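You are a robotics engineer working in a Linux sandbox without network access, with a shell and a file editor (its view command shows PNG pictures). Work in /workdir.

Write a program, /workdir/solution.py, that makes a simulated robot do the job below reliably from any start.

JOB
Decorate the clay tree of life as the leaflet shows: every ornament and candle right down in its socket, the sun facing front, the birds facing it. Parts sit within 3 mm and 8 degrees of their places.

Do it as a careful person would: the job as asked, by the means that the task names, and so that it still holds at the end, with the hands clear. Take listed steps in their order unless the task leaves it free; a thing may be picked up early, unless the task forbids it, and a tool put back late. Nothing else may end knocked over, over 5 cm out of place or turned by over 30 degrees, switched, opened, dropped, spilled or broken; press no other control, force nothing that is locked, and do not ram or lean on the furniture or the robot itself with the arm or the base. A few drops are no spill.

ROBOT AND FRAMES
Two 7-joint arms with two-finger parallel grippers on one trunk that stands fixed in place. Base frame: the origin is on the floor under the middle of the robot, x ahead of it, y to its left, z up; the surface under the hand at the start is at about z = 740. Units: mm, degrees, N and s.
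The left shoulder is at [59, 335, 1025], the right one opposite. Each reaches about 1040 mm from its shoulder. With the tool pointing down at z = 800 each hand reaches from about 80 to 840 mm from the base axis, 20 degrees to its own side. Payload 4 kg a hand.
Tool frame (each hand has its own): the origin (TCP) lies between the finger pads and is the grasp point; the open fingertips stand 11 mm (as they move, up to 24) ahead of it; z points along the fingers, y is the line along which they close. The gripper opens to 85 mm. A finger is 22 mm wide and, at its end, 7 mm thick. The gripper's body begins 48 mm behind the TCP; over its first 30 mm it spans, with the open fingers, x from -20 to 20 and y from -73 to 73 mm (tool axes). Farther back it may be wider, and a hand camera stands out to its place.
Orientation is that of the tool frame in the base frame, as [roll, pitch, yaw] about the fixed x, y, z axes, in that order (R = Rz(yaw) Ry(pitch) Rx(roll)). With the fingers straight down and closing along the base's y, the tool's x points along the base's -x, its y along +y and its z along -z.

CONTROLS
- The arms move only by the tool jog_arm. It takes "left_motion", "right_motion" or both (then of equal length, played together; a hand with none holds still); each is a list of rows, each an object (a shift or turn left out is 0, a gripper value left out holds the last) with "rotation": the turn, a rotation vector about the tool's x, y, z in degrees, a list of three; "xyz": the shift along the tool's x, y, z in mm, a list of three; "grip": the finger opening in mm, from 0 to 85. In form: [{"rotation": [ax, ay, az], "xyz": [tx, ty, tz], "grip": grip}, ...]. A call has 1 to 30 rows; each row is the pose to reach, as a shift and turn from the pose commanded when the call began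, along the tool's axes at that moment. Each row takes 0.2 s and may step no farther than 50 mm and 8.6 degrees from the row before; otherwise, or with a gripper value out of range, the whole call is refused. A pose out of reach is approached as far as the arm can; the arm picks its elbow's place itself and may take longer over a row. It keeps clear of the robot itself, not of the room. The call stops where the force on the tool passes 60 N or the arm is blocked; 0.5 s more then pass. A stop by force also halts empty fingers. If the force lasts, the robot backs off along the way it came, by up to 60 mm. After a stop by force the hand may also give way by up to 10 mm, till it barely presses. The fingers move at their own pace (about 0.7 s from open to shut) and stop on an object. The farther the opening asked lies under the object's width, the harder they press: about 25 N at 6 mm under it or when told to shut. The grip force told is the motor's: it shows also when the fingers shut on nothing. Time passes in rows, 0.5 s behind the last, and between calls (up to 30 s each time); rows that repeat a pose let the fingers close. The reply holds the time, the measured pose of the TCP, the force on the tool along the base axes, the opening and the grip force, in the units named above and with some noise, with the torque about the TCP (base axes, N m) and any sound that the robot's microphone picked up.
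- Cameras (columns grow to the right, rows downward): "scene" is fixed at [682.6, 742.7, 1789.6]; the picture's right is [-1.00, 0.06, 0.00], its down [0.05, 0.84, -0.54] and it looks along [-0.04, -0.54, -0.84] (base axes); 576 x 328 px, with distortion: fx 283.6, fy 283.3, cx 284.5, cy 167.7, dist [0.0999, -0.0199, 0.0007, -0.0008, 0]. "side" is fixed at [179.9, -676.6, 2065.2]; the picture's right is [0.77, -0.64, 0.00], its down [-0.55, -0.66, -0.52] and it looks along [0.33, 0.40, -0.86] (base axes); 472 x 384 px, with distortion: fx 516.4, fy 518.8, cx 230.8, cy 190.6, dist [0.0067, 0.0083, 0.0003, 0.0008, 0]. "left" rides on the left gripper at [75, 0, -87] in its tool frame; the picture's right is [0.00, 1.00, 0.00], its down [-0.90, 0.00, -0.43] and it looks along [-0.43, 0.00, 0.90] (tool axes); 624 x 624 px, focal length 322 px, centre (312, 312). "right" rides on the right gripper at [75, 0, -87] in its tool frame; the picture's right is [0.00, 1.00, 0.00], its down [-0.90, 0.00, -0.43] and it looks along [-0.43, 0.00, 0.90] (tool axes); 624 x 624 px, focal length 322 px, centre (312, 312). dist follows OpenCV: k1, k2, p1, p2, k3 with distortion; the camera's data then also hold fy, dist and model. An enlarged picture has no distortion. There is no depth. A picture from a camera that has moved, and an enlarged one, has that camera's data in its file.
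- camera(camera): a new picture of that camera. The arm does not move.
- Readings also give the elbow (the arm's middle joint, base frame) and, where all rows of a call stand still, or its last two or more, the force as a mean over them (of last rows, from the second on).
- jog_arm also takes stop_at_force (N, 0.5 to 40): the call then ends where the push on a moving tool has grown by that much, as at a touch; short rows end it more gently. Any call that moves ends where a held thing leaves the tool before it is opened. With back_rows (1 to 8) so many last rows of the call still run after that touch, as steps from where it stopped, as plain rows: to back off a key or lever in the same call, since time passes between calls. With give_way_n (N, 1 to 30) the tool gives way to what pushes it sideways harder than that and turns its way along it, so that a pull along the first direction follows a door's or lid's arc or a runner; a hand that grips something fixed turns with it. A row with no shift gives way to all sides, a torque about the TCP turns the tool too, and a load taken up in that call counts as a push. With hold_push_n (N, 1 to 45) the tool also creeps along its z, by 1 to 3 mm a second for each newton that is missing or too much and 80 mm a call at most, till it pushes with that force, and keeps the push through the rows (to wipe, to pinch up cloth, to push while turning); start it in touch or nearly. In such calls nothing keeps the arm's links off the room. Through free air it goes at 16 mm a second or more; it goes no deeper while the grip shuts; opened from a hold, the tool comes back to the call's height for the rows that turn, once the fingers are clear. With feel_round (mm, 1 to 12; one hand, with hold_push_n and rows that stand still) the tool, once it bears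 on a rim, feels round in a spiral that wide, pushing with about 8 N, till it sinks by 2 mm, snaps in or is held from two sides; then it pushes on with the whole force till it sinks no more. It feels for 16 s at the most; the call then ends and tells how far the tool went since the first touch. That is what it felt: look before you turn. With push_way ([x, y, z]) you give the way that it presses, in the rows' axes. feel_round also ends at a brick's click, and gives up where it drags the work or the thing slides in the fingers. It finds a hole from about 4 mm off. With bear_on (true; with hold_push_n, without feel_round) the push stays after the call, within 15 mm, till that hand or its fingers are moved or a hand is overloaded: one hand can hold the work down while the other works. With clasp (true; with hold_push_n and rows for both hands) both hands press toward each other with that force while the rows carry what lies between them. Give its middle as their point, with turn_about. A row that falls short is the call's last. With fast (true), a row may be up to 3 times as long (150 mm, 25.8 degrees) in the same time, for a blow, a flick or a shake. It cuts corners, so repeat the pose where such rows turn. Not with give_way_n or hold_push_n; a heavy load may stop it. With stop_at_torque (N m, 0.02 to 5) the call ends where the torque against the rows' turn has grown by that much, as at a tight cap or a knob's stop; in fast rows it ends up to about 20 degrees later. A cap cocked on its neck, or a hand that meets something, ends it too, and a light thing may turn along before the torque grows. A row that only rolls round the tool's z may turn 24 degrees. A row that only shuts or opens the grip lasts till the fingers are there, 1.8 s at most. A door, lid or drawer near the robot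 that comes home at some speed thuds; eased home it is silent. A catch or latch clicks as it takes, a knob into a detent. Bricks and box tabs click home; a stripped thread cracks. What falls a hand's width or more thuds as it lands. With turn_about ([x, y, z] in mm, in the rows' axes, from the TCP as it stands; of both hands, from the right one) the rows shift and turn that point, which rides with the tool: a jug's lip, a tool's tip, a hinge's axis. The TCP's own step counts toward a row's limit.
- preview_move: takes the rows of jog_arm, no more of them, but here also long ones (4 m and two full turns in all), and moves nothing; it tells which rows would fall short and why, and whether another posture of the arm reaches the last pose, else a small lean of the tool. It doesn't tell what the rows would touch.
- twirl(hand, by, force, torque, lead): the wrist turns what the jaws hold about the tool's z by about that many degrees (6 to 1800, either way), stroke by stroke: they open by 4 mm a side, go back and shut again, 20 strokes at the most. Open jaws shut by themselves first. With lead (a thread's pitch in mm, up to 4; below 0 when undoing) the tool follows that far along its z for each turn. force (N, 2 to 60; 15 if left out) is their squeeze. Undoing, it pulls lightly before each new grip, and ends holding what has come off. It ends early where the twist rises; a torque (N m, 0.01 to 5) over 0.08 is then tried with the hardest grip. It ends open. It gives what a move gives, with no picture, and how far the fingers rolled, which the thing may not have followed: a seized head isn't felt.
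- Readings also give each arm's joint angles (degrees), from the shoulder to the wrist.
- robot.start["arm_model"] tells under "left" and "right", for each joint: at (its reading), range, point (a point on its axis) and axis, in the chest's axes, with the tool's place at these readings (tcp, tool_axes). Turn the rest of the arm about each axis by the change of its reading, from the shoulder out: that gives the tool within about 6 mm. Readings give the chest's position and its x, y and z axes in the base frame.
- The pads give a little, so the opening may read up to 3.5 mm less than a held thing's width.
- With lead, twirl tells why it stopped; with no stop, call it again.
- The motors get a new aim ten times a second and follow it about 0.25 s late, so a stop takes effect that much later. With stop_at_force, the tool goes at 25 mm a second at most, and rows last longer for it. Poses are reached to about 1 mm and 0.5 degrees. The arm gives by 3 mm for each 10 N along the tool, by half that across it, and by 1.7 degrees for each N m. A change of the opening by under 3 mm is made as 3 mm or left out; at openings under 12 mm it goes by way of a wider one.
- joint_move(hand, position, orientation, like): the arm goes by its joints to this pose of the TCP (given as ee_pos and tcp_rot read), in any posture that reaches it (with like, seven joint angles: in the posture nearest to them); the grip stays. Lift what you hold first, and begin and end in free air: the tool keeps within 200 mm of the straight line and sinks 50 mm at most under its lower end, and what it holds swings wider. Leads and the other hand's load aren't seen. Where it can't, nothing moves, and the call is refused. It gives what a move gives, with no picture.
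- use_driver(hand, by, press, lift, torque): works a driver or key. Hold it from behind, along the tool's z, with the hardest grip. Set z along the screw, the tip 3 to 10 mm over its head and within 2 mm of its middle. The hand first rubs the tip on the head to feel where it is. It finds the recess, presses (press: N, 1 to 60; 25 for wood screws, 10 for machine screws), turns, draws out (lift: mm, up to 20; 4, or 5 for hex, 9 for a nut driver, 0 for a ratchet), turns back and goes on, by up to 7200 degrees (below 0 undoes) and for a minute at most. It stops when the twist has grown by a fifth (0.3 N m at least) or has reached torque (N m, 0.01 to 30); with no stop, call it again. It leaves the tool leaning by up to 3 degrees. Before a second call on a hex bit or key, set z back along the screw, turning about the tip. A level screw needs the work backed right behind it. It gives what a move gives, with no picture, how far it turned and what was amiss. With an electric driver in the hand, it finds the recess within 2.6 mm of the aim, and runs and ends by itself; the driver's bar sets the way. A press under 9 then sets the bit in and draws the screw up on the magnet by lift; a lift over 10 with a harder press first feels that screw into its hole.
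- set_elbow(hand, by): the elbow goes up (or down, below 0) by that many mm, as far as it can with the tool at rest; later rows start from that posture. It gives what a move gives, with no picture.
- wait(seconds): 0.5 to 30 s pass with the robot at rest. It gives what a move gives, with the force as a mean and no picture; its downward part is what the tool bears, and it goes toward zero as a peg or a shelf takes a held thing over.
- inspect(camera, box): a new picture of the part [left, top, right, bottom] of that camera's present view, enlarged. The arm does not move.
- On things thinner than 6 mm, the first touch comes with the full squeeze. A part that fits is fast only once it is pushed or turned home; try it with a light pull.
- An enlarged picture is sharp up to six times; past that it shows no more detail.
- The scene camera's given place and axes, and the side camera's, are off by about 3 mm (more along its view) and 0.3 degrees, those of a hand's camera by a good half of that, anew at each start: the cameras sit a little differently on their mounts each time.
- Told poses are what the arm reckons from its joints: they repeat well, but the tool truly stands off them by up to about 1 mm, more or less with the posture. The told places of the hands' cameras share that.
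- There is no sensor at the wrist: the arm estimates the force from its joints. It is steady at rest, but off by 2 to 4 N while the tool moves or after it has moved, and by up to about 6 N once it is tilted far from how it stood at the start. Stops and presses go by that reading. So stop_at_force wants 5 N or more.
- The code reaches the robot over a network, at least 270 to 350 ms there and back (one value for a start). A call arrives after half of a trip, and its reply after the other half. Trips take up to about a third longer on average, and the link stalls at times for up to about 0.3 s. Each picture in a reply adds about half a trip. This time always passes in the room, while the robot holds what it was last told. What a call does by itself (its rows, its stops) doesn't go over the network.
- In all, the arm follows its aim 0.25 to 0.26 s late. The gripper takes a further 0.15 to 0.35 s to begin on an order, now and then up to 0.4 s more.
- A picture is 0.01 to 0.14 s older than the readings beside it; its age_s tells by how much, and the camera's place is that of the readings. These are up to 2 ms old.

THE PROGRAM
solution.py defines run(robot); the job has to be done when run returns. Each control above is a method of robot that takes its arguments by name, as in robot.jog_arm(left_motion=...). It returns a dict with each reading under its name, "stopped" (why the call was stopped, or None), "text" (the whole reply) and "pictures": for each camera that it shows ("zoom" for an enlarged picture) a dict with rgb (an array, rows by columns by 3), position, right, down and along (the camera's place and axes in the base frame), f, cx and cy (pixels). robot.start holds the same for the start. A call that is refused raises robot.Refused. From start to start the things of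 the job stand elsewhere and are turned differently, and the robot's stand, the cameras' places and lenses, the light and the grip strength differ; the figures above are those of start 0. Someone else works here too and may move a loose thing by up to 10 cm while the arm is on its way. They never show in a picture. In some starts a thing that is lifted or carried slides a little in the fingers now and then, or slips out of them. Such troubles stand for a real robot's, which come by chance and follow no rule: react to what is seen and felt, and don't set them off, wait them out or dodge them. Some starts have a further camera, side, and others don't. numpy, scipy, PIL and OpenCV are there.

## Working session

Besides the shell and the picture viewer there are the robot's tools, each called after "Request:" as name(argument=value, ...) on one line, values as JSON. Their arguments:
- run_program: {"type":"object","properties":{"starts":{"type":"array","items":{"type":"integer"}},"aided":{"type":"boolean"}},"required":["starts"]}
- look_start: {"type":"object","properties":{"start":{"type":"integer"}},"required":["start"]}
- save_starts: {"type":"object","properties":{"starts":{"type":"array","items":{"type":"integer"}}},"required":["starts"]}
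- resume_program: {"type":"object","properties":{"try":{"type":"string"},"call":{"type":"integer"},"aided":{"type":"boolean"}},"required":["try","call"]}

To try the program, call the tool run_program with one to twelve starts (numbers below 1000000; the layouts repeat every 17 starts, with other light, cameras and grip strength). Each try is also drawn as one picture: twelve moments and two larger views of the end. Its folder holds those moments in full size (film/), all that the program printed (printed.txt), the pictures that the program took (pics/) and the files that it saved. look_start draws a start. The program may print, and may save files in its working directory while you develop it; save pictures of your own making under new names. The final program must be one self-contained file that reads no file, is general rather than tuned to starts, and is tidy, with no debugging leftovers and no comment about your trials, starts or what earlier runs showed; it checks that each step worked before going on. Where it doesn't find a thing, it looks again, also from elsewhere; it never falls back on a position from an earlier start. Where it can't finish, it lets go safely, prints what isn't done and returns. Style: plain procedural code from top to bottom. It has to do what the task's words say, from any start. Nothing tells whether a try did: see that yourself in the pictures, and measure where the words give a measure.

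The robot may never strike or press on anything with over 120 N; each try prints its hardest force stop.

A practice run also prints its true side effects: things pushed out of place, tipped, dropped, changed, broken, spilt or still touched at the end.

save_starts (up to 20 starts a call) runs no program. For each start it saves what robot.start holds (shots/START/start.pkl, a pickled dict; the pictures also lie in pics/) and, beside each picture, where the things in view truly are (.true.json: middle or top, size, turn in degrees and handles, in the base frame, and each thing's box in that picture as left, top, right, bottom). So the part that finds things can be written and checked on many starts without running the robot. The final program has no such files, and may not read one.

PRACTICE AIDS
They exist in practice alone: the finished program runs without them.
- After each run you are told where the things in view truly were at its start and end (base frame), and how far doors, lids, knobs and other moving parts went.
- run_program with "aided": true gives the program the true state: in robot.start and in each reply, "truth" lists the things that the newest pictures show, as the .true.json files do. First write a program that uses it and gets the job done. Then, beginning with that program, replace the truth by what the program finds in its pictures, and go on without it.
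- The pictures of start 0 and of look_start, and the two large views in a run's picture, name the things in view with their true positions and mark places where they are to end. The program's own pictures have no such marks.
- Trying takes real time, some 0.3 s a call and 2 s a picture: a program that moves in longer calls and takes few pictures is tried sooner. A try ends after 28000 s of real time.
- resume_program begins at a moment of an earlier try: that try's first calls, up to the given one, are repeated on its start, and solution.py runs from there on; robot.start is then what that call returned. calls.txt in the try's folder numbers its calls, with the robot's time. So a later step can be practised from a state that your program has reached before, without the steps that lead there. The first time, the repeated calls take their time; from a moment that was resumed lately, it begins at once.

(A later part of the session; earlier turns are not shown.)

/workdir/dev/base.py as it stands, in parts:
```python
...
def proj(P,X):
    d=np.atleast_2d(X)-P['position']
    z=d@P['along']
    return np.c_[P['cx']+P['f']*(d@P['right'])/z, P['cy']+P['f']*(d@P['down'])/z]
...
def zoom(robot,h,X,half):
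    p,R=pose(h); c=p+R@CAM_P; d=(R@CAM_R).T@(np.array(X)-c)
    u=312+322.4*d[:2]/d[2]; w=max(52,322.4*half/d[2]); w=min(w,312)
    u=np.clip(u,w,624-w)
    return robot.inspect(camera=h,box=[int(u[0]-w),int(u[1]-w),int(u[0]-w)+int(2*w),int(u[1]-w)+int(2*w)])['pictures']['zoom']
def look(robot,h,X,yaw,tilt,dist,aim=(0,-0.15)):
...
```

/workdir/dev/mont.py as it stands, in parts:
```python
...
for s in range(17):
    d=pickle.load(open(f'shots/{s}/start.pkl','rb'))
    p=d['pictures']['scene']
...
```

```bash
cd /workdir; grep -E "^(leaf|sun|bird|candle)" runs/006_start0/printed.txt; python3 -c "
import cv2,numpy as np,pickle
o=pickle.load(open('runs/006_start0/out.pkl','rb'))
g=lambda k:[p['rgb'][::-1,::-1,::-1] for n,t,_,p in o if t==k]
r=lambda m,s:cv2.resize(m,None,fx=s,fy=s,interpolation=cv2.INTER_AREA)
cv2.imwrite('dev/a.png',r(np.vstack([np.hstack(g(k)) for k in ('side50','side140','shut')]),.5))
cv2.imwrite('dev/b.png',np.hstack([g('hand50')[0],g('hand140')[0]]))
"
```

```text
leaf 6.8 22.2 [-1.2, 0.0, 0.6] None
leaf 6.8 21.7 [-0.5, -0.8, 0.1] None
sun 12.0 22.7 [-0.7, 0.8, -0.1] None
sun 12.0 22.4 [-0.5, -0.7, -0.6] None
bird 20.4 24.4 [0.2, 0.3, 0.4] None
bird 20.4 24.8 [-1.6, 0.7, -1.0] None
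candle 13.6 22.1 [-0.7, 0.3, -0.1] None
candle 13.6 22.5 [-0.5, -0.5, 0.1] None
```

View /workdir/dev/a.png

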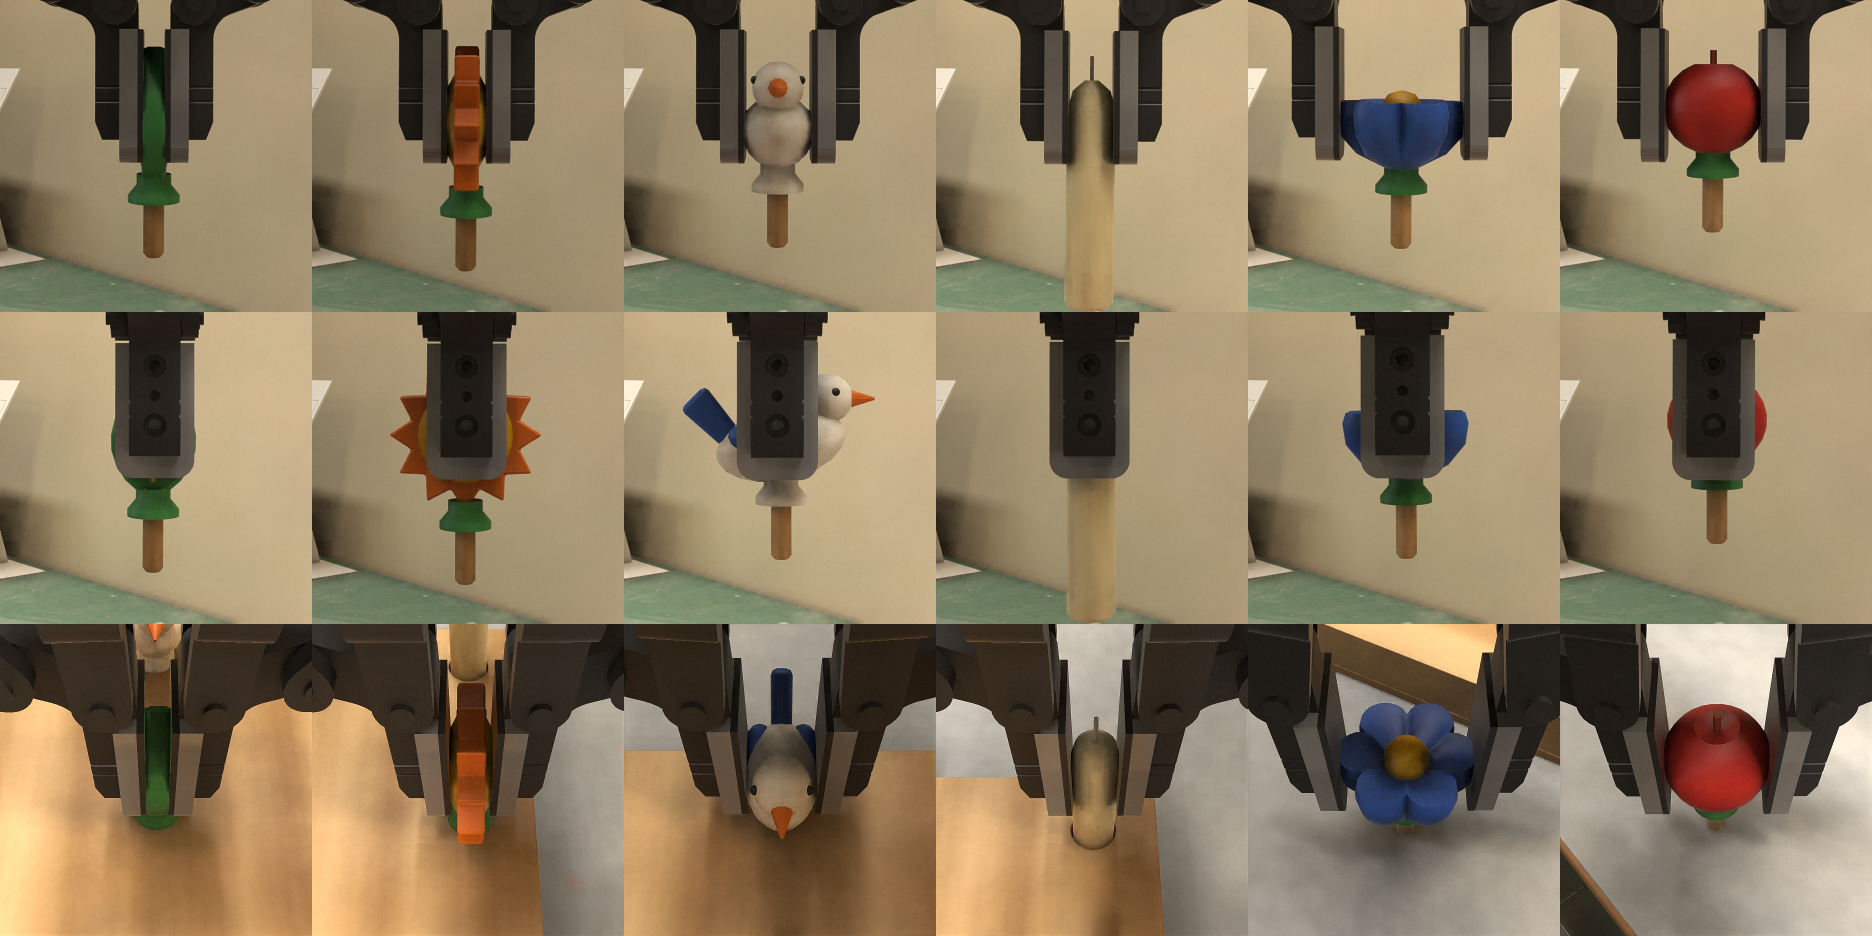

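View /workdir/dev/b.png

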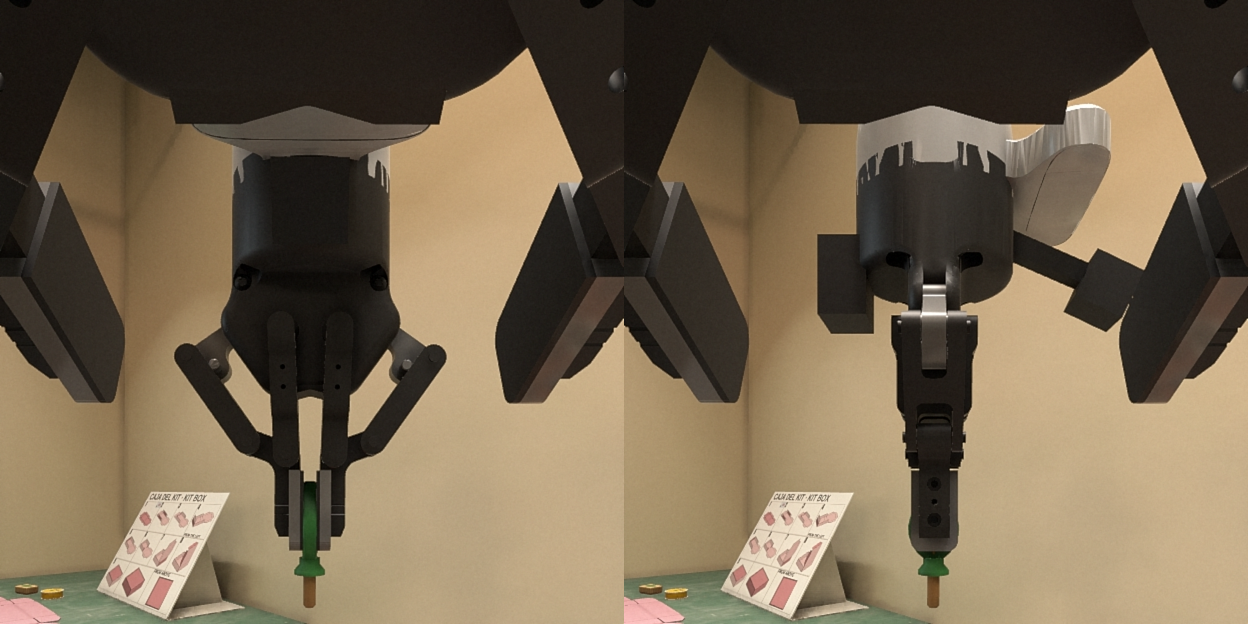

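```bash
cd /workdir; cat > dev/rect.py <<'E'
import cv2,numpy as np,pickle,sys
sys.path.insert(0,'dev')
from base import *
o=pickle.load(open('runs/006_start0/out.pkl','rb'))
def rect(e,ax,a0,a1,z0,z1,s,step,off=0):
    n,t,(p,R),P=e
    a=np.arange(a0,a1,1/s); z=np.arange(z0,z1,1/s); A,Z=np.meshgrid(a,z)
    X=np.zeros(A.shape+(3,)); X[...,ax]=A; X[...,2]=Z; X[...,1-ax]=off
    u=proj(P,X.reshape(-1,3)@R.T+p).reshape(A.shape+(2,)).astype(np.float32)-.5
    im=cv2.remap(np.ascontiguousarray(P['rgb'][:,:,::-1]),u,None,cv2.INTER_LINEAR)
    im=(255*(im/255.)**.7).astype(np.uint8); g=im.copy()
    for v in np.arange(np.ceil(a0/step)*step,a1,step):
        cv2.line(g,(int((v-a0)*s),0),(int((v-a0)*s),9999),(255,255,255)); cv2.putText(im,'%d'%v,(int((v-a0)*s)-8,12),0,.4,(0,0,255))
    for v in np.arange(np.ceil(z0/step)*step,z1,step):
        cv2.line(g,(0,int((v-z0)*s)),(9999,int((v-z0)*s)),(255,255,255)); cv2.putText(im,'%d'%v,(0,int((v-z0)*s)+4),0,.4,(0,0,255))
    return cv2.addWeighted(im,.75,g,.25,0)
E={(e[0],e[1]):e for e in o}
cv2.imwrite('dev/b.png',np.hstack([rect(E['leaf','hand50'],1,-90,90,-200,60,2.6,20),rect(E['leaf','hand140'],0,-90,130,-200,60,2.6,20)]))
cv2.imwrite('dev/a.png',np.vstack([np.hstack([rect(E[n,'side50'],1,-24,24,-12,68,8,5) for n in('leaf','sun','bird','flower','apple')]),
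  np.hstack([rect(E[n,'side140'],0,-w,w,-12,68,8,5) for n,w in(('candle',18),('sun',26),('bird',34),('flower',22),('apple',20))])]))
E
python3 dev/rect.py
```

```text
(no output)
```

View /workdir/dev/a.png

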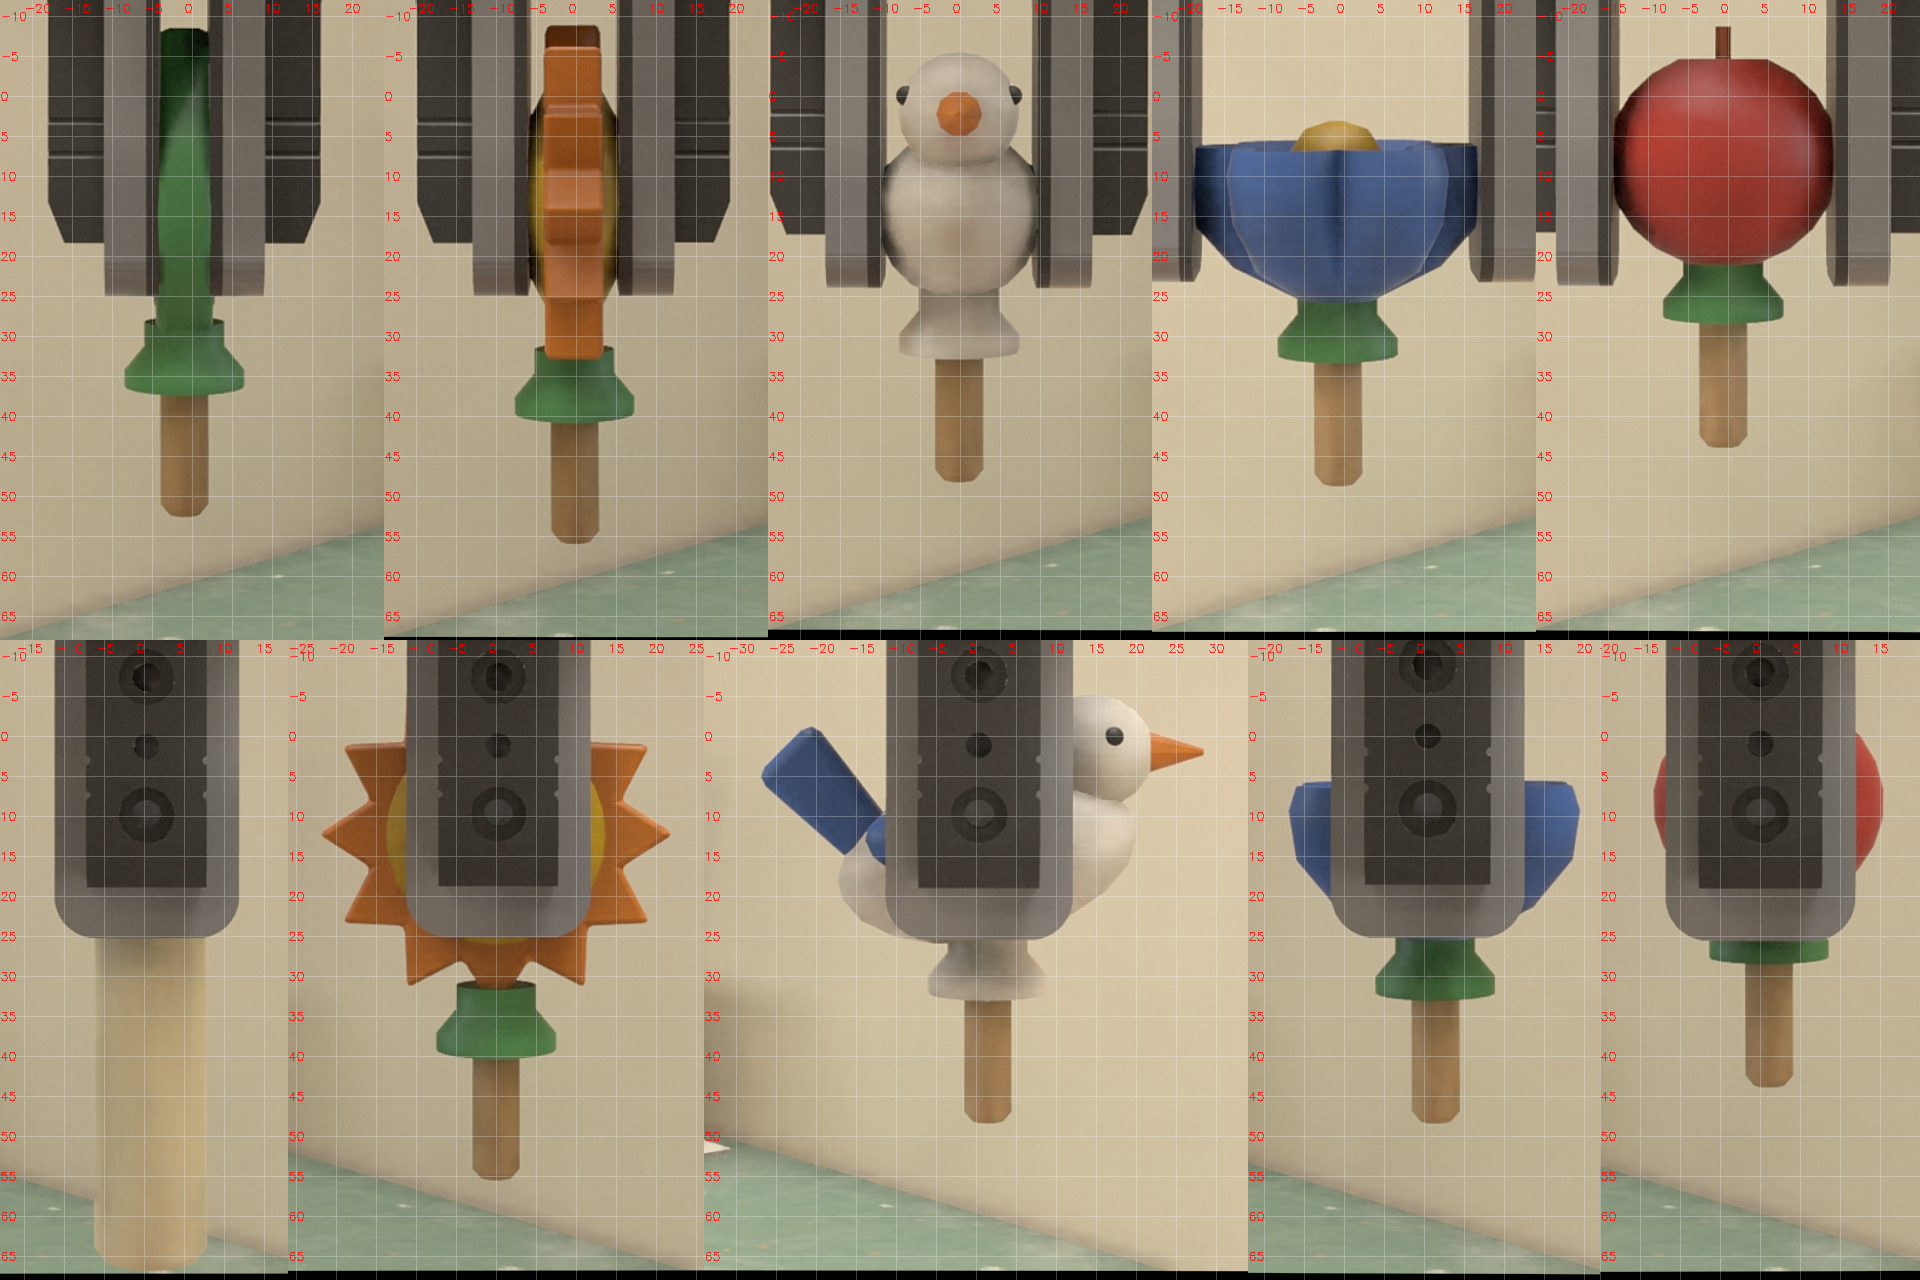

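View /workdir/dev/b.png

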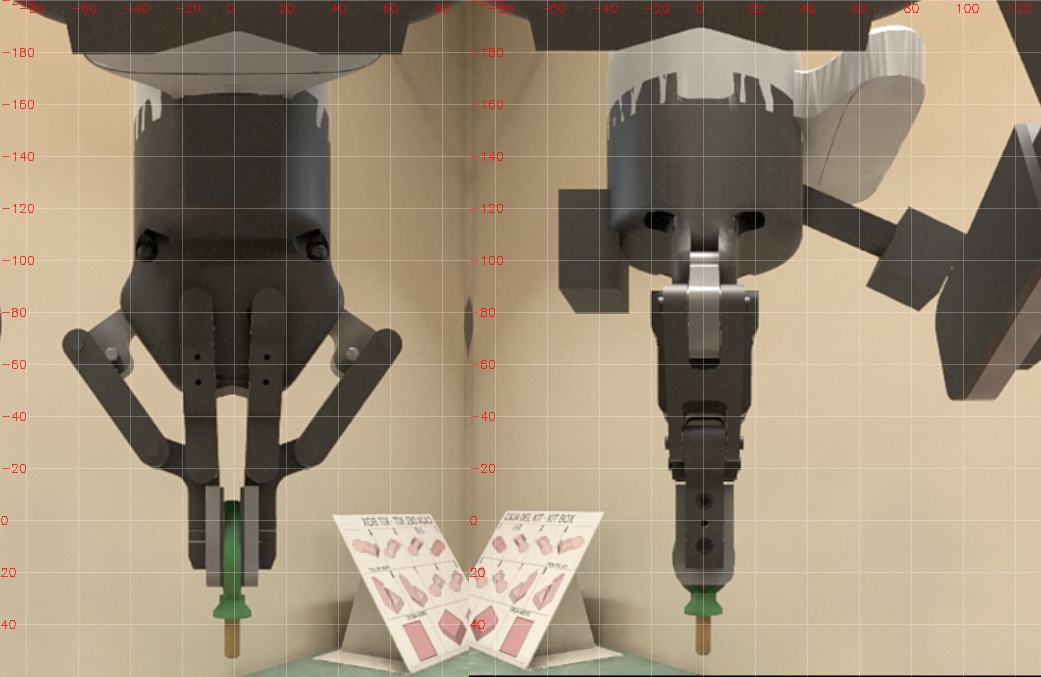

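```bash
cd /workdir; cat > dev/lay.py <<'E'
import pickle,json,numpy as np
def things(s):
    th={}
    for c in ('scene','side','left','right'):
        try:
            for t in json.load(open(f'shots/{s}/pics/000_{c}.true.json'))['things']: th[(t['name'],tuple(t['centre']))]=t
        except FileNotFoundError: pass
    return list(th.values())
if __name__=='__main__':
  for s in range(17):
    print(s,' '.join('%s(%d,%d%s)'%(t['name'][5:7],*t['centre'][:2],'' if t['name'][5] in'fa' else ',%d'%t['yaw']) for t in sorted(things(s),key=lambda t:t['name'][::-1]) if 'leaf' not in t['name']))
  A=np.array([t['centre'] for s in range(17) for t in things(s)]); print(A.min(0),A.max(0), set(t['tilt'] for s in range(17) for t in things(s)))
E
python3 dev/lay.py
```

```text
0 bi(665,469,-90) bi(756,-222,-108) tr(651,103,-44) ap(485,453) ap(598,-143) su(735,400,-90) fl(584,569) fl(540,-322) fl(522,353) fl(748,-370) fl(896,263) fl(489,-243)
1 bi(642,512,-93) bi(621,-183,-98) tr(657,142,107) ap(682,598) ap(737,-326) su(709,440,-93) fl(465,393) fl(472,-167) fl(483,240) fl(785,-147) fl(621,602) fl(486,160)
2 bi(590,270,-93) bi(565,-399,-90) tr(599,-108,-99) ap(768,243) ap(425,-566) su(657,198,-93) fl(477,360) fl(706,-395) fl(745,131) fl(420,-285) fl(416,-8) fl(445,-137)
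3 bi(668,371,-91) bi(665,-349,-90) tr(681,-93,-165) ap(566,358) ap(626,-237) su(736,300,-91) fl(807,99) fl(823,-289) fl(823,297) fl(512,-350) fl(554,88) fl(703,-520)
4 bi(615,419,-90) bi(615,-299,-90) tr(637,-2,-144) ap(474,211) ap(435,-314) su(685,350,-90) fl(827,238) fl(461,-224) fl(443,279) fl(768,-369) fl(669,521) fl(794,-227)
5 bi(672,508,-81) bi(560,-186,-115) tr(635,125,-90) ap(839,519) ap(794,-74) su(752,451,-81) fl(498,275) fl(748,-142) fl(483,165) fl(765,1) fl(483,397) fl(495,-284)
6 bi(664,433,-88) bi(655,-290,-89) tr(688,-6,-90) ap(563,142) ap(794,-243) su(736,366,-88) fl(836,425) fl(525,-47) fl(557,451) fl(503,-397) fl(840,240) fl(495,-152)
7 bi(615,319,-90) bi(671,-373,-97) tr(611,-46,-94) ap(705,386) ap(780,-437) su(685,250,-90) fl(755,-81) fl(729,-556) fl(503,383) fl(536,-522) fl(569,395) fl(437,-55)
8 bi(515,419,-90) bi(584,-346,-77) tr(535,25,-90) ap(549,506) ap(440,-202) su(585,350,-90) fl(373,5) fl(588,-194) fl(581,244) fl(329,-212) fl(361,333) fl(377,-316)
9 bi(614,520,-99) bi(578,-206,-53) tr(535,125,-90) ap(501,458) ap(362,-162) su(672,441,-99) fl(693,176) fl(392,120) fl(358,291) fl(643,-288) fl(345,207) fl(374,-35)
10 bi(614,315,-78) bi(615,-399,-90) tr(622,-86,-89) ap(444,299) ap(455,-193) su(697,261,-78) fl(475,183) fl(493,-71) fl(472,16) fl(453,-419) fl(796,362) fl(748,-502)
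11 bi(485,390,-109) bi(521,-290,-92) tr(553,7,-95) ap(411,101) ap(351,-165) su(528,302,-109) fl(720,314) fl(702,-128) fl(380,9) fl(684,-327) fl(639,278) fl(390,-106)
12 bi(581,502,-87) bi(588,-232,-96) tr(627,71,-89) ap(526,284) ap(774,-253) su(655,437,-87) fl(760,361) fl(470,133) fl(803,121) fl(464,-375) fl(756,502) fl(783,-44)
13 bi(555,499,-91) bi(576,-186,-92) tr(617,128,-78) ap(831,388) ap(418,-165) su(624,429,-91) fl(393,216) fl(578,-119) fl(523,575) fl(596,-339) fl(410,452) fl(717,-170)
14 bi(509,444,-100) bi(556,-295,-92) tr(583,46,-103) ap(601,530) ap(779,-130) su(565,363,-100) fl(392,200) fl(727,-317) fl(727,297) fl(717,-241) fl(699,399) fl(404,-155)
15 bi(515,469,-90) bi(521,-262,-95) tr(546,75,17) ap(715,287) ap(693,-179) su(585,400,-90) fl(409,550) fl(406,-353) fl(360,473) fl(372,-115) fl(641,266) fl(685,-257)
16 bi(704,364,-83) bi(665,-349,-90) tr(701,-22,-92) ap(558,21) ap(647,-514) su(782,303,-83) fl(498,99) fl(645,-249) fl(531,311) fl(809,-277) fl(524,407) fl(501,-407)
[ 329. -566.  750.] [896. 602. 832.] {0, 73, 65}
```

```bash
cd /workdir; python3 - <<'E'
import sys; sys.path.insert(0,'dev')
from lay import *
for s in range(17):
    for t in things(s):
        if t['tilt'] or t['foot_top_z'][0] not in (740,746): print(s,t)
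E
```

```text
3 {'name': 'clay apple', 'centre': [626.0, -237.0, 750.0], 'size': [29.0, 29.0, 48.0], 'yaw': -136.0, 'tilt': 73, 'foot_top_z': [724.0, 775.0], 'box': [286, 349, 316, 367]}
5 {'name': 'clay flower', 'centre': [495.0, -284.0, 752.0], 'size': [37.0, 37.0, 45.0], 'yaw': 127.0, 'tilt': 65, 'foot_top_z': [719.0, 784.0], 'box': [132, 178, 179, 216]}
7 {'name': 'clay apple', 'centre': [780.0, -437.0, 750.0], 'size': [29.0, 29.0, 48.0], 'yaw': 123.0, 'tilt': 73, 'foot_top_z': [724.0, 775.0], 'box': [247, 409, 267, 434]}
9 {'name': 'clay flower', 'centre': [643.0, -288.0, 752.0], 'size': [37.0, 37.0, 45.0], 'yaw': -179.0, 'tilt': 65, 'foot_top_z': [719.0, 784.0], 'box': [205, 340, 229, 364]}
```

Request:
save_starts(starts=[17,18,19,20,21,22,23,24,25,26,27,28,29,30,31,32,33])

```text
shots/17: start.pkl, pics/000_scene.true.json, pics/000_right.true.json, pics/000_left.true.json, pics/000_side.true.json
shots/18: start.pkl, pics/000_scene.true.json, pics/000_right.true.json, pics/000_left.true.json, pics/000_side.true.json
shots/19: start.pkl, pics/000_scene.true.json, pics/000_right.true.json, pics/000_left.true.json, pics/000_side.true.json
shots/20: start.pkl, pics/000_scene.true.json, pics/000_right.true.json, pics/000_left.true.json, pics/000_side.true.json
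shots/21: start.pkl, pics/000_scene.true.json, pics/000_right.true.json, pics/000_left.true.json, pics/000_side.true.json
shots/22: start.pkl, pics/000_scene.true.json, pics/000_right.true.json, pics/000_left.true.json, pics/000_side.true.json
shots/23: start.pkl, pics/000_scene.true.json, pics/000_right.true.json, pics/000_left.true.json, pics/000_side.true.json
shots/24: start.pkl, pics/000_scene.true.json, pics/000_right.true.json, pics/000_left.true.json, pics/000_side.true.json
shots/25: start.pkl, pics/000_scene.true.json, pics/000_right.true.json, pics/000_left.true.json, pics/000_side.true.json
shots/26: start.pkl, pics/000_scene.true.json, pics/000_right.true.json, pics/000_left.true.json, pics/000_side.true.json
shots/27: start.pkl, pics/000_scene.true.json, pics/000_right.true.json, pics/000_left.true.json, pics/000_side.true.json
shots/28: start.pkl, pics/000_scene.true.json, pics/000_right.true.json, pics/000_left.true.json, pics/000_side.true.json
shots/29: start.pkl, pics/000_scene.true.json, pics/000_right.true.json, pics/000_left.true.json, pics/000_side.true.json
shots/30: start.pkl, pics/000_scene.true.json, pics/000_right.true.json, pics/000_left.true.json, pics/000_side.true.json
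shots/31: start.pkl, pics/000_scene.true.json, pics/000_right.true.json, pics/000_left.true.json, pics/000_side.true.json
shots/32: start.pkl, pics/000_scene.true.json, pics/000_right.true.json, pics/000_left.true.json, pics/000_side.true.json
shots/33: start.pkl, pics/000_scene.true.json, pics/000_right.true.json, pics/000_left.true.json, pics/000_side.true.json
```

```bash
cd /workdir; python3 - <<'E'
import sys; sys.path.insert(0,'dev')
from lay import *
import cv2
for s in range(17):
    a={(t['name'],tuple(t['centre']),t['yaw']) for t in things(s)}; b={(t['name'],tuple(t['centre']),t['yaw']) for t in things(s+17)}
    print(s,len(a^b),end='; ')
ims=[]
for s in (3,5,9,13,15,20,22,24,27,28,31,33):
    d=pickle.load(open(f'shots/{s}/start.pkl','rb'))
    im=d['pictures']['right']['rgb'][130:520,:,::-1].copy(); cv2.putText(im,str(s),(5,20),0,0.7,(0,255,255),2); ims.append(im)
cv2.imwrite('dev/a.png',np.vstack([np.hstack(ims[i*3:i*3+3]) for i in range(4)]))
E
```

```text
0 4; 1 0; 2 6; 3 0; 4 0; 5 4; 6 0; 7 6; 8 0; 9 0; 10 0; 11 0; 12 0; 13 0; 14 0; 15 0; 16 0; 
```

View /workdir/dev/a.png

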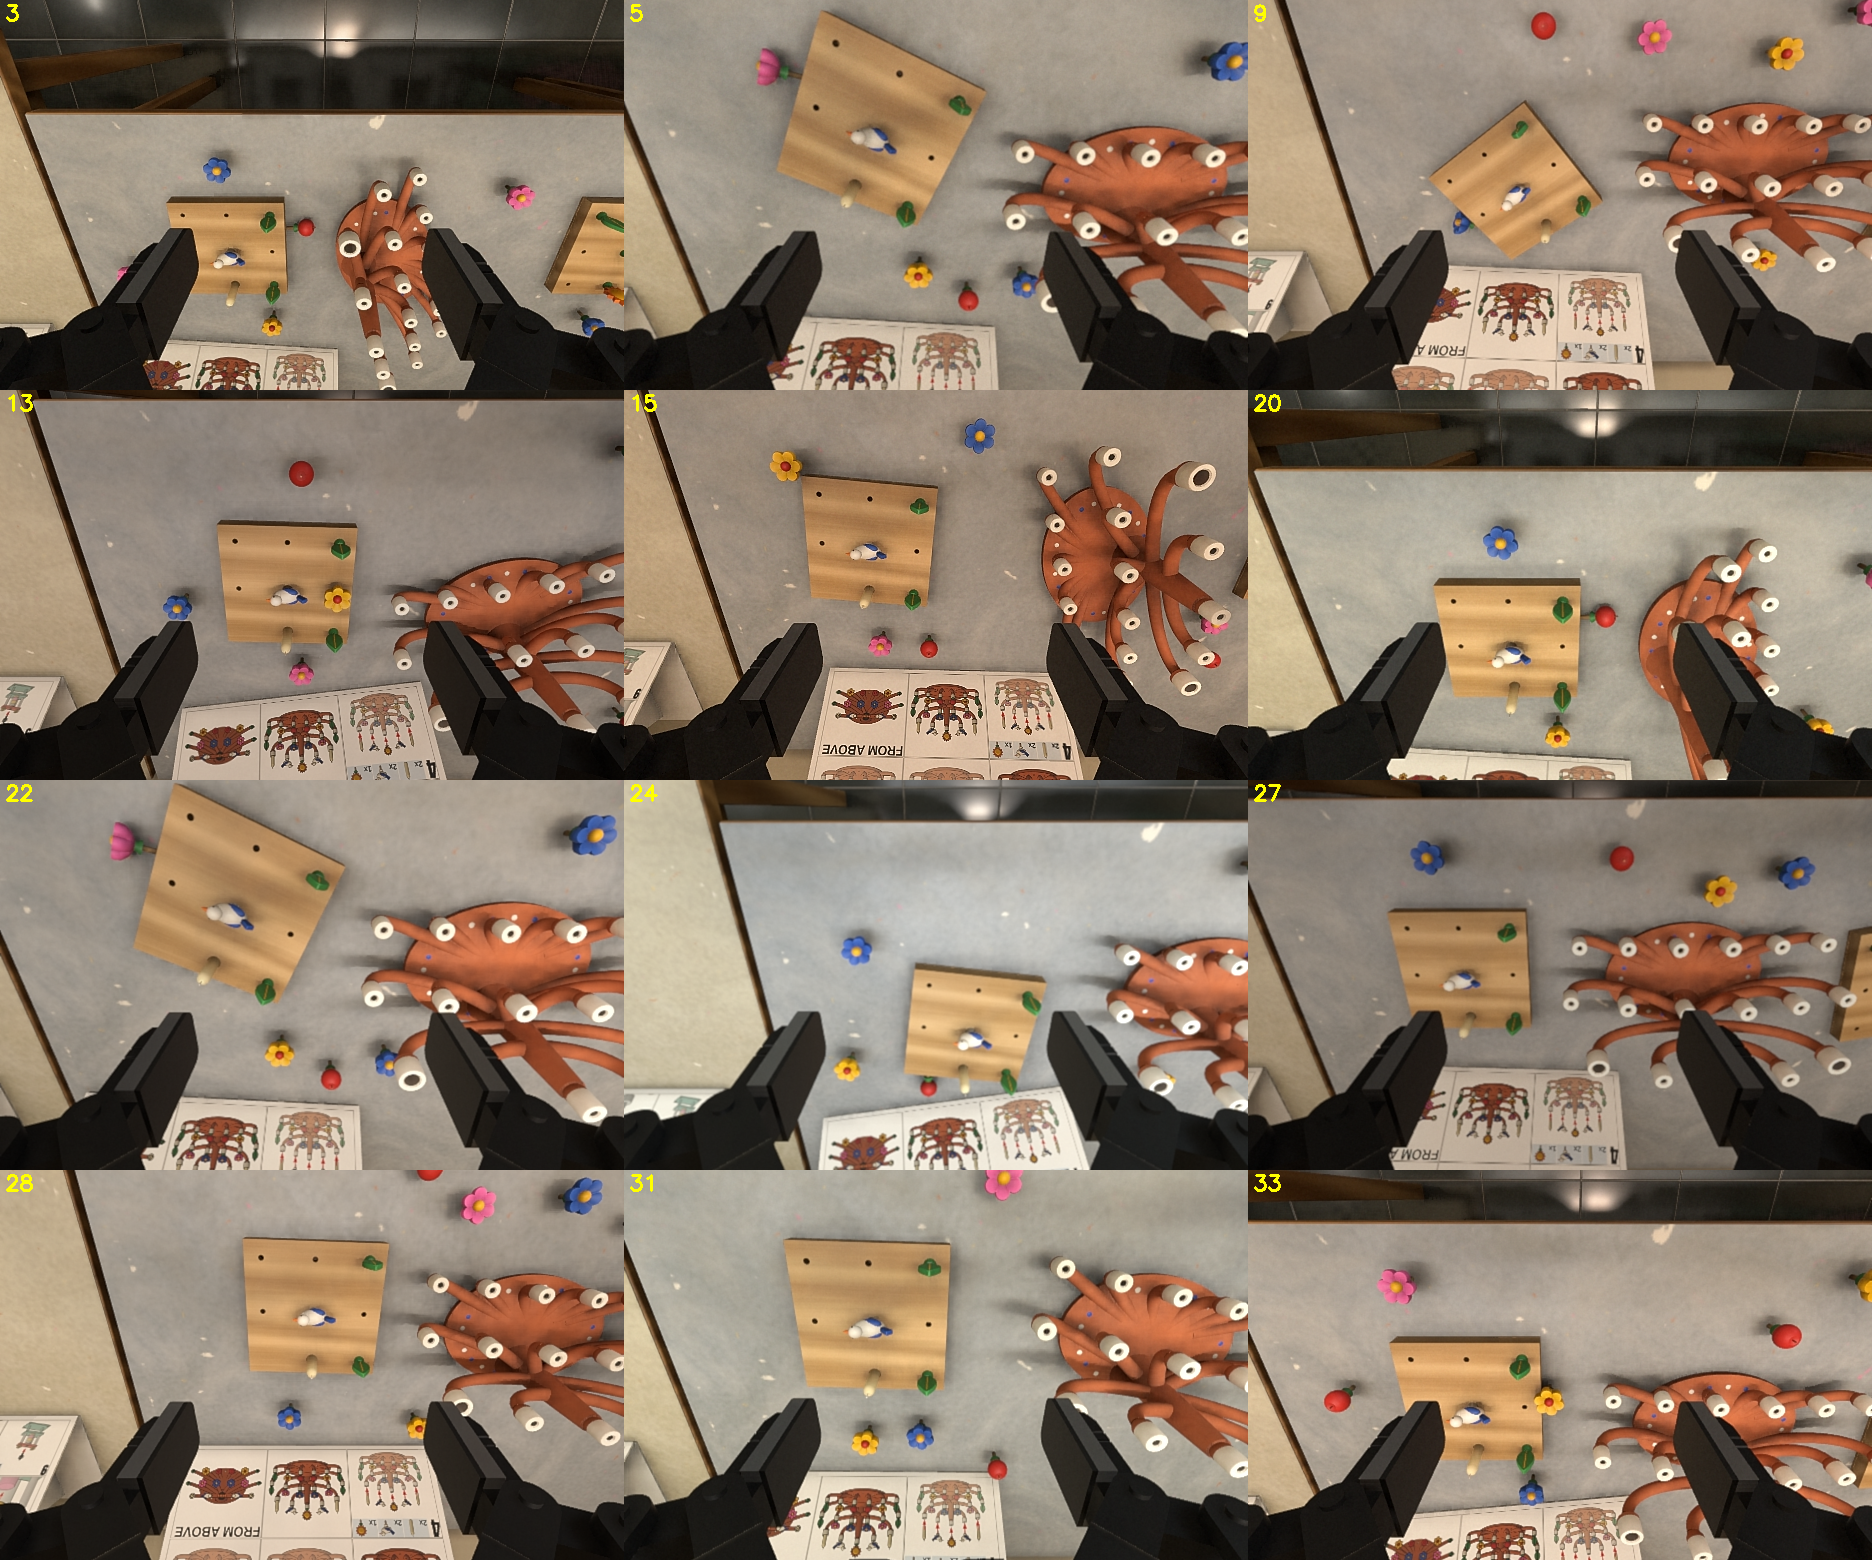

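```bash
cd /workdir
cat > dev/p1.py <<'E'
"""Decorates the clay tree of life, row by row, as its leaflet shows.

Lengths are in mm and angles in degrees. A pose is a 4 x 4 matrix. A part's frame has its
origin at the tip of its peg and z along the peg; the tree's frame has its origin under the
middle of its foot, x along the rows and y toward its back.
"""
import cv2
import numpy as np
from scipy import ndimage
from scipy.spatial.transform import Rotation

TABLE = 740.0
RACK_HEIGHT = 22.0
RACK_SIDE = 170.0
PEG = 16.0


# ---------------------------------------------------------------- poses

def shift(x=0.0, y=0.0, z=0.0):
    pose = np.eye(4)
    pose[:3, 3] = x, y, z
    return pose


def turn(axis, degrees):
    i, j = {"x": (1, 2), "y": (2, 0), "z": (0, 1)}[axis]
    c, s = np.cos(np.radians(degrees)), np.sin(np.radians(degrees))
    pose = np.eye(4)
    pose[i, i], pose[i, j], pose[j, i], pose[j, j] = c, -s, s, c
    return pose


def inverse(pose):
    back = np.eye(4)
    back[:3, :3] = pose[:3, :3].T
    back[:3, 3] = -pose[:3, :3].T @ pose[:3, 3]
    return back


def carry(pose, points):
    return np.asarray(points, float) @ pose[:3, :3].T + pose[:3, 3]


def wrap(degrees, period=360.0):
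    return (degrees + period / 2) % period - period / 2


def yaw_of(pose):
    return np.degrees(np.arctan2(pose[1, 0], pose[0, 0]))


def lean_of(pose):
    return np.degrees(np.arccos(np.clip(pose[2, 2], -1, 1)))


# ---------------------------------------------------------------- shapes
# A shape is a list of convex pieces, each a colour and its corner points.

def lathe(profile, sides=20):
    a = np.arange(sides) * 2 * np.pi / sides
    return np.vstack([np.c_[r * np.cos(a), r * np.sin(a), np.full(sides, z)] for r, z in profile])


def egg(half_axes, sides=16):
    a = np.linspace(0, np.pi, sides // 2 + 3)
    return lathe(zip(np.sin(a), np.cos(a)), sides) * half_axes


def block(low, high):
    return np.array([(x, y, z) for x in (low[0], high[0]) for y in (low[1], high[1]) for z in (low[2], high[2])], float)


def slab(outline, half):
    return np.array([(x, y, z) for x, z in outline for y in (-half, half)], float)


def stalk(colour):
    return [("peg", lathe([(2, 0), (3, 1.2), (3, PEG)])),
            (colour, lathe([(7.5, PEG), (7.5, 18.2), (5, 21.5)])),
            (colour, lathe([(5, 21.5), (5, 24.5)]))]


def flower_shape(colour, heart):
    rings = ((3.0, 2.2, 23.5), (7.3, 5.0, 27.0), (10.2, 6.9, 33.0), (10.9, 7.3, 39.0), (11.0, 7.0, 42.4))
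    petal = np.vstack([lathe([(r, z)], 14) + (0, out, 0) for out, r, z in rings])
    return (stalk("green") + [(colour, carry(turn("z", a), petal)) for a in range(0, 360, 60)]
            + [(heart, lathe([(5.8, 41.0), (4.9, 42.9), (3, 44.5), (0, 45.2)]))])


def apple_shape():
    a = np.radians(np.linspace(-66, 66, 9))
    return stalk("green") + [("red", lathe(zip(14.3 * np.cos(a), 35.4 + 14.2 * np.sin(a)), 24))]


def leaf_shape():
    edge = ((5, 23), (9.3, 27.5), (11.5, 33), (12, 38), (10.9, 43.5), (8, 49.5), (4.3, 55.5), (0.5, 61))
    rim = [(s * x, z) for x, z in edge for s in (-1, 1)]
    face = [(np.sign(x) * max(abs(x) - 1.5, 0), min(z, 59.5)) for x, z in rim]
    return stalk("green") + [("green", np.vstack([slab(rim, 2.0), slab(face, 3.5)]))]


def sun_shape():
    triangle = slab([(22 * np.cos(a), 22 * np.sin(a)) for a in np.radians([90, 210, 330])], 3.5)
    dome = lathe([(13.6, 3.5), (9, 5.1), (4, 5.9)])
    return (stalk("green") + [("orange", carry(shift(z=43) @ turn("y", a), triangle)) for a in (0, 30, 60, 90)]
            + [("yellow", carry(shift(z=43) @ turn("x", a), dome)) for a in (-90, 90)])


def bird_shape():
    body = shift(z=32.8) @ turn("y", -14)
    return (stalk("white")
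            + [("white", carry(body, egg((19.6, 9.8, 10.0)))),
               ("white", egg((7.5, 7.5, 7.5)) + (13, 0, 46.3)),
               ("orange", carry(shift(20, 0, 46.3) @ turn("y", 90), lathe([(2.7, 0), (0.2, 7.4)], 8))),
               ("blue", slab([(-17.8, 33.8), (-13, 38.5), (-22, 49.2), (-28, 43.4)], 2.8))]
            + [("blue", egg((12.0, 2.8, 5.5)) + (-3.5, y, 34.5)) for y in (-7.6, 7.6)])


SHAPES = {"yellow flower": flower_shape("yellow", "red"),
          "pink flower": flower_shape("pink", "yellow"),
          "blue flower": flower_shape("blue", "yellow"),
          "apple": apple_shape(), "leaf": leaf_shape(), "sun": sun_shape(), "bird": bird_shape(),
          "candle": [("wax", lathe([(6, 0), (7, 1.2), (7, 60), (5.5, 63), (2.2, 66)]))]}


# ---------------------------------------------------------------- pictures

def project(pic, points):
    local = carry(inverse(pic["pose"]), points)
    return pic["f"] * local[..., :2] / np.maximum(local[..., 2:], 1.0) + pic["centre"]
E
cat > dev/ov.py <<'E'
import sys; sys.path.insert(0,'dev')
from p1 import *
import pickle
def mk(P):
    T=np.eye(4); T[:3,:3]=np.c_[P['right'],P['down'],P['along']]; T[:3,3]=P['position']
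    return dict(rgb=P['rgb'],pose=T,f=P['f'],centre=np.array([P['cx'],P['cy']])-.5)
def draw(pic,shape,T,im=None,col=(0,255,255)):
    if im is None: im=np.ascontiguousarray(pic['rgb'][:,:,::-1]).copy()
    for c,V in shape:
        h=cv2.convexHull(project(pic,carry(T,V)).astype(np.float32))
        cv2.polylines(im,[(h*16).astype(np.int32)],True,col,1,cv2.LINE_AA,4)
    return im
if __name__=='__main__':
    o=pickle.load(open('runs/005_start0/out.pkl','rb'))[8:]
    L=[('sun',735,400,746,-90),('bird',665,469,746,-90),('leaf',595,332,746,-90),('candle',735,469,743.5,0),('blue flower',522,353,740,-91),('apple',485,453,740,0),('sun',735,400,746,-90),('leaf',665,400,746,-90)]
    I=[draw(mk(P),SHAPES[k],shift(x,y,z)@turn('z',a))[60:560,70:550] for (_,P),(k,x,y,z,a) in zip(o,L)]
    cv2.imwrite('dev/a.png',np.vstack([np.hstack(I[:4]),np.hstack(I[4:])]))
E
python3 dev/ov.py
```

```text
(no output)
```

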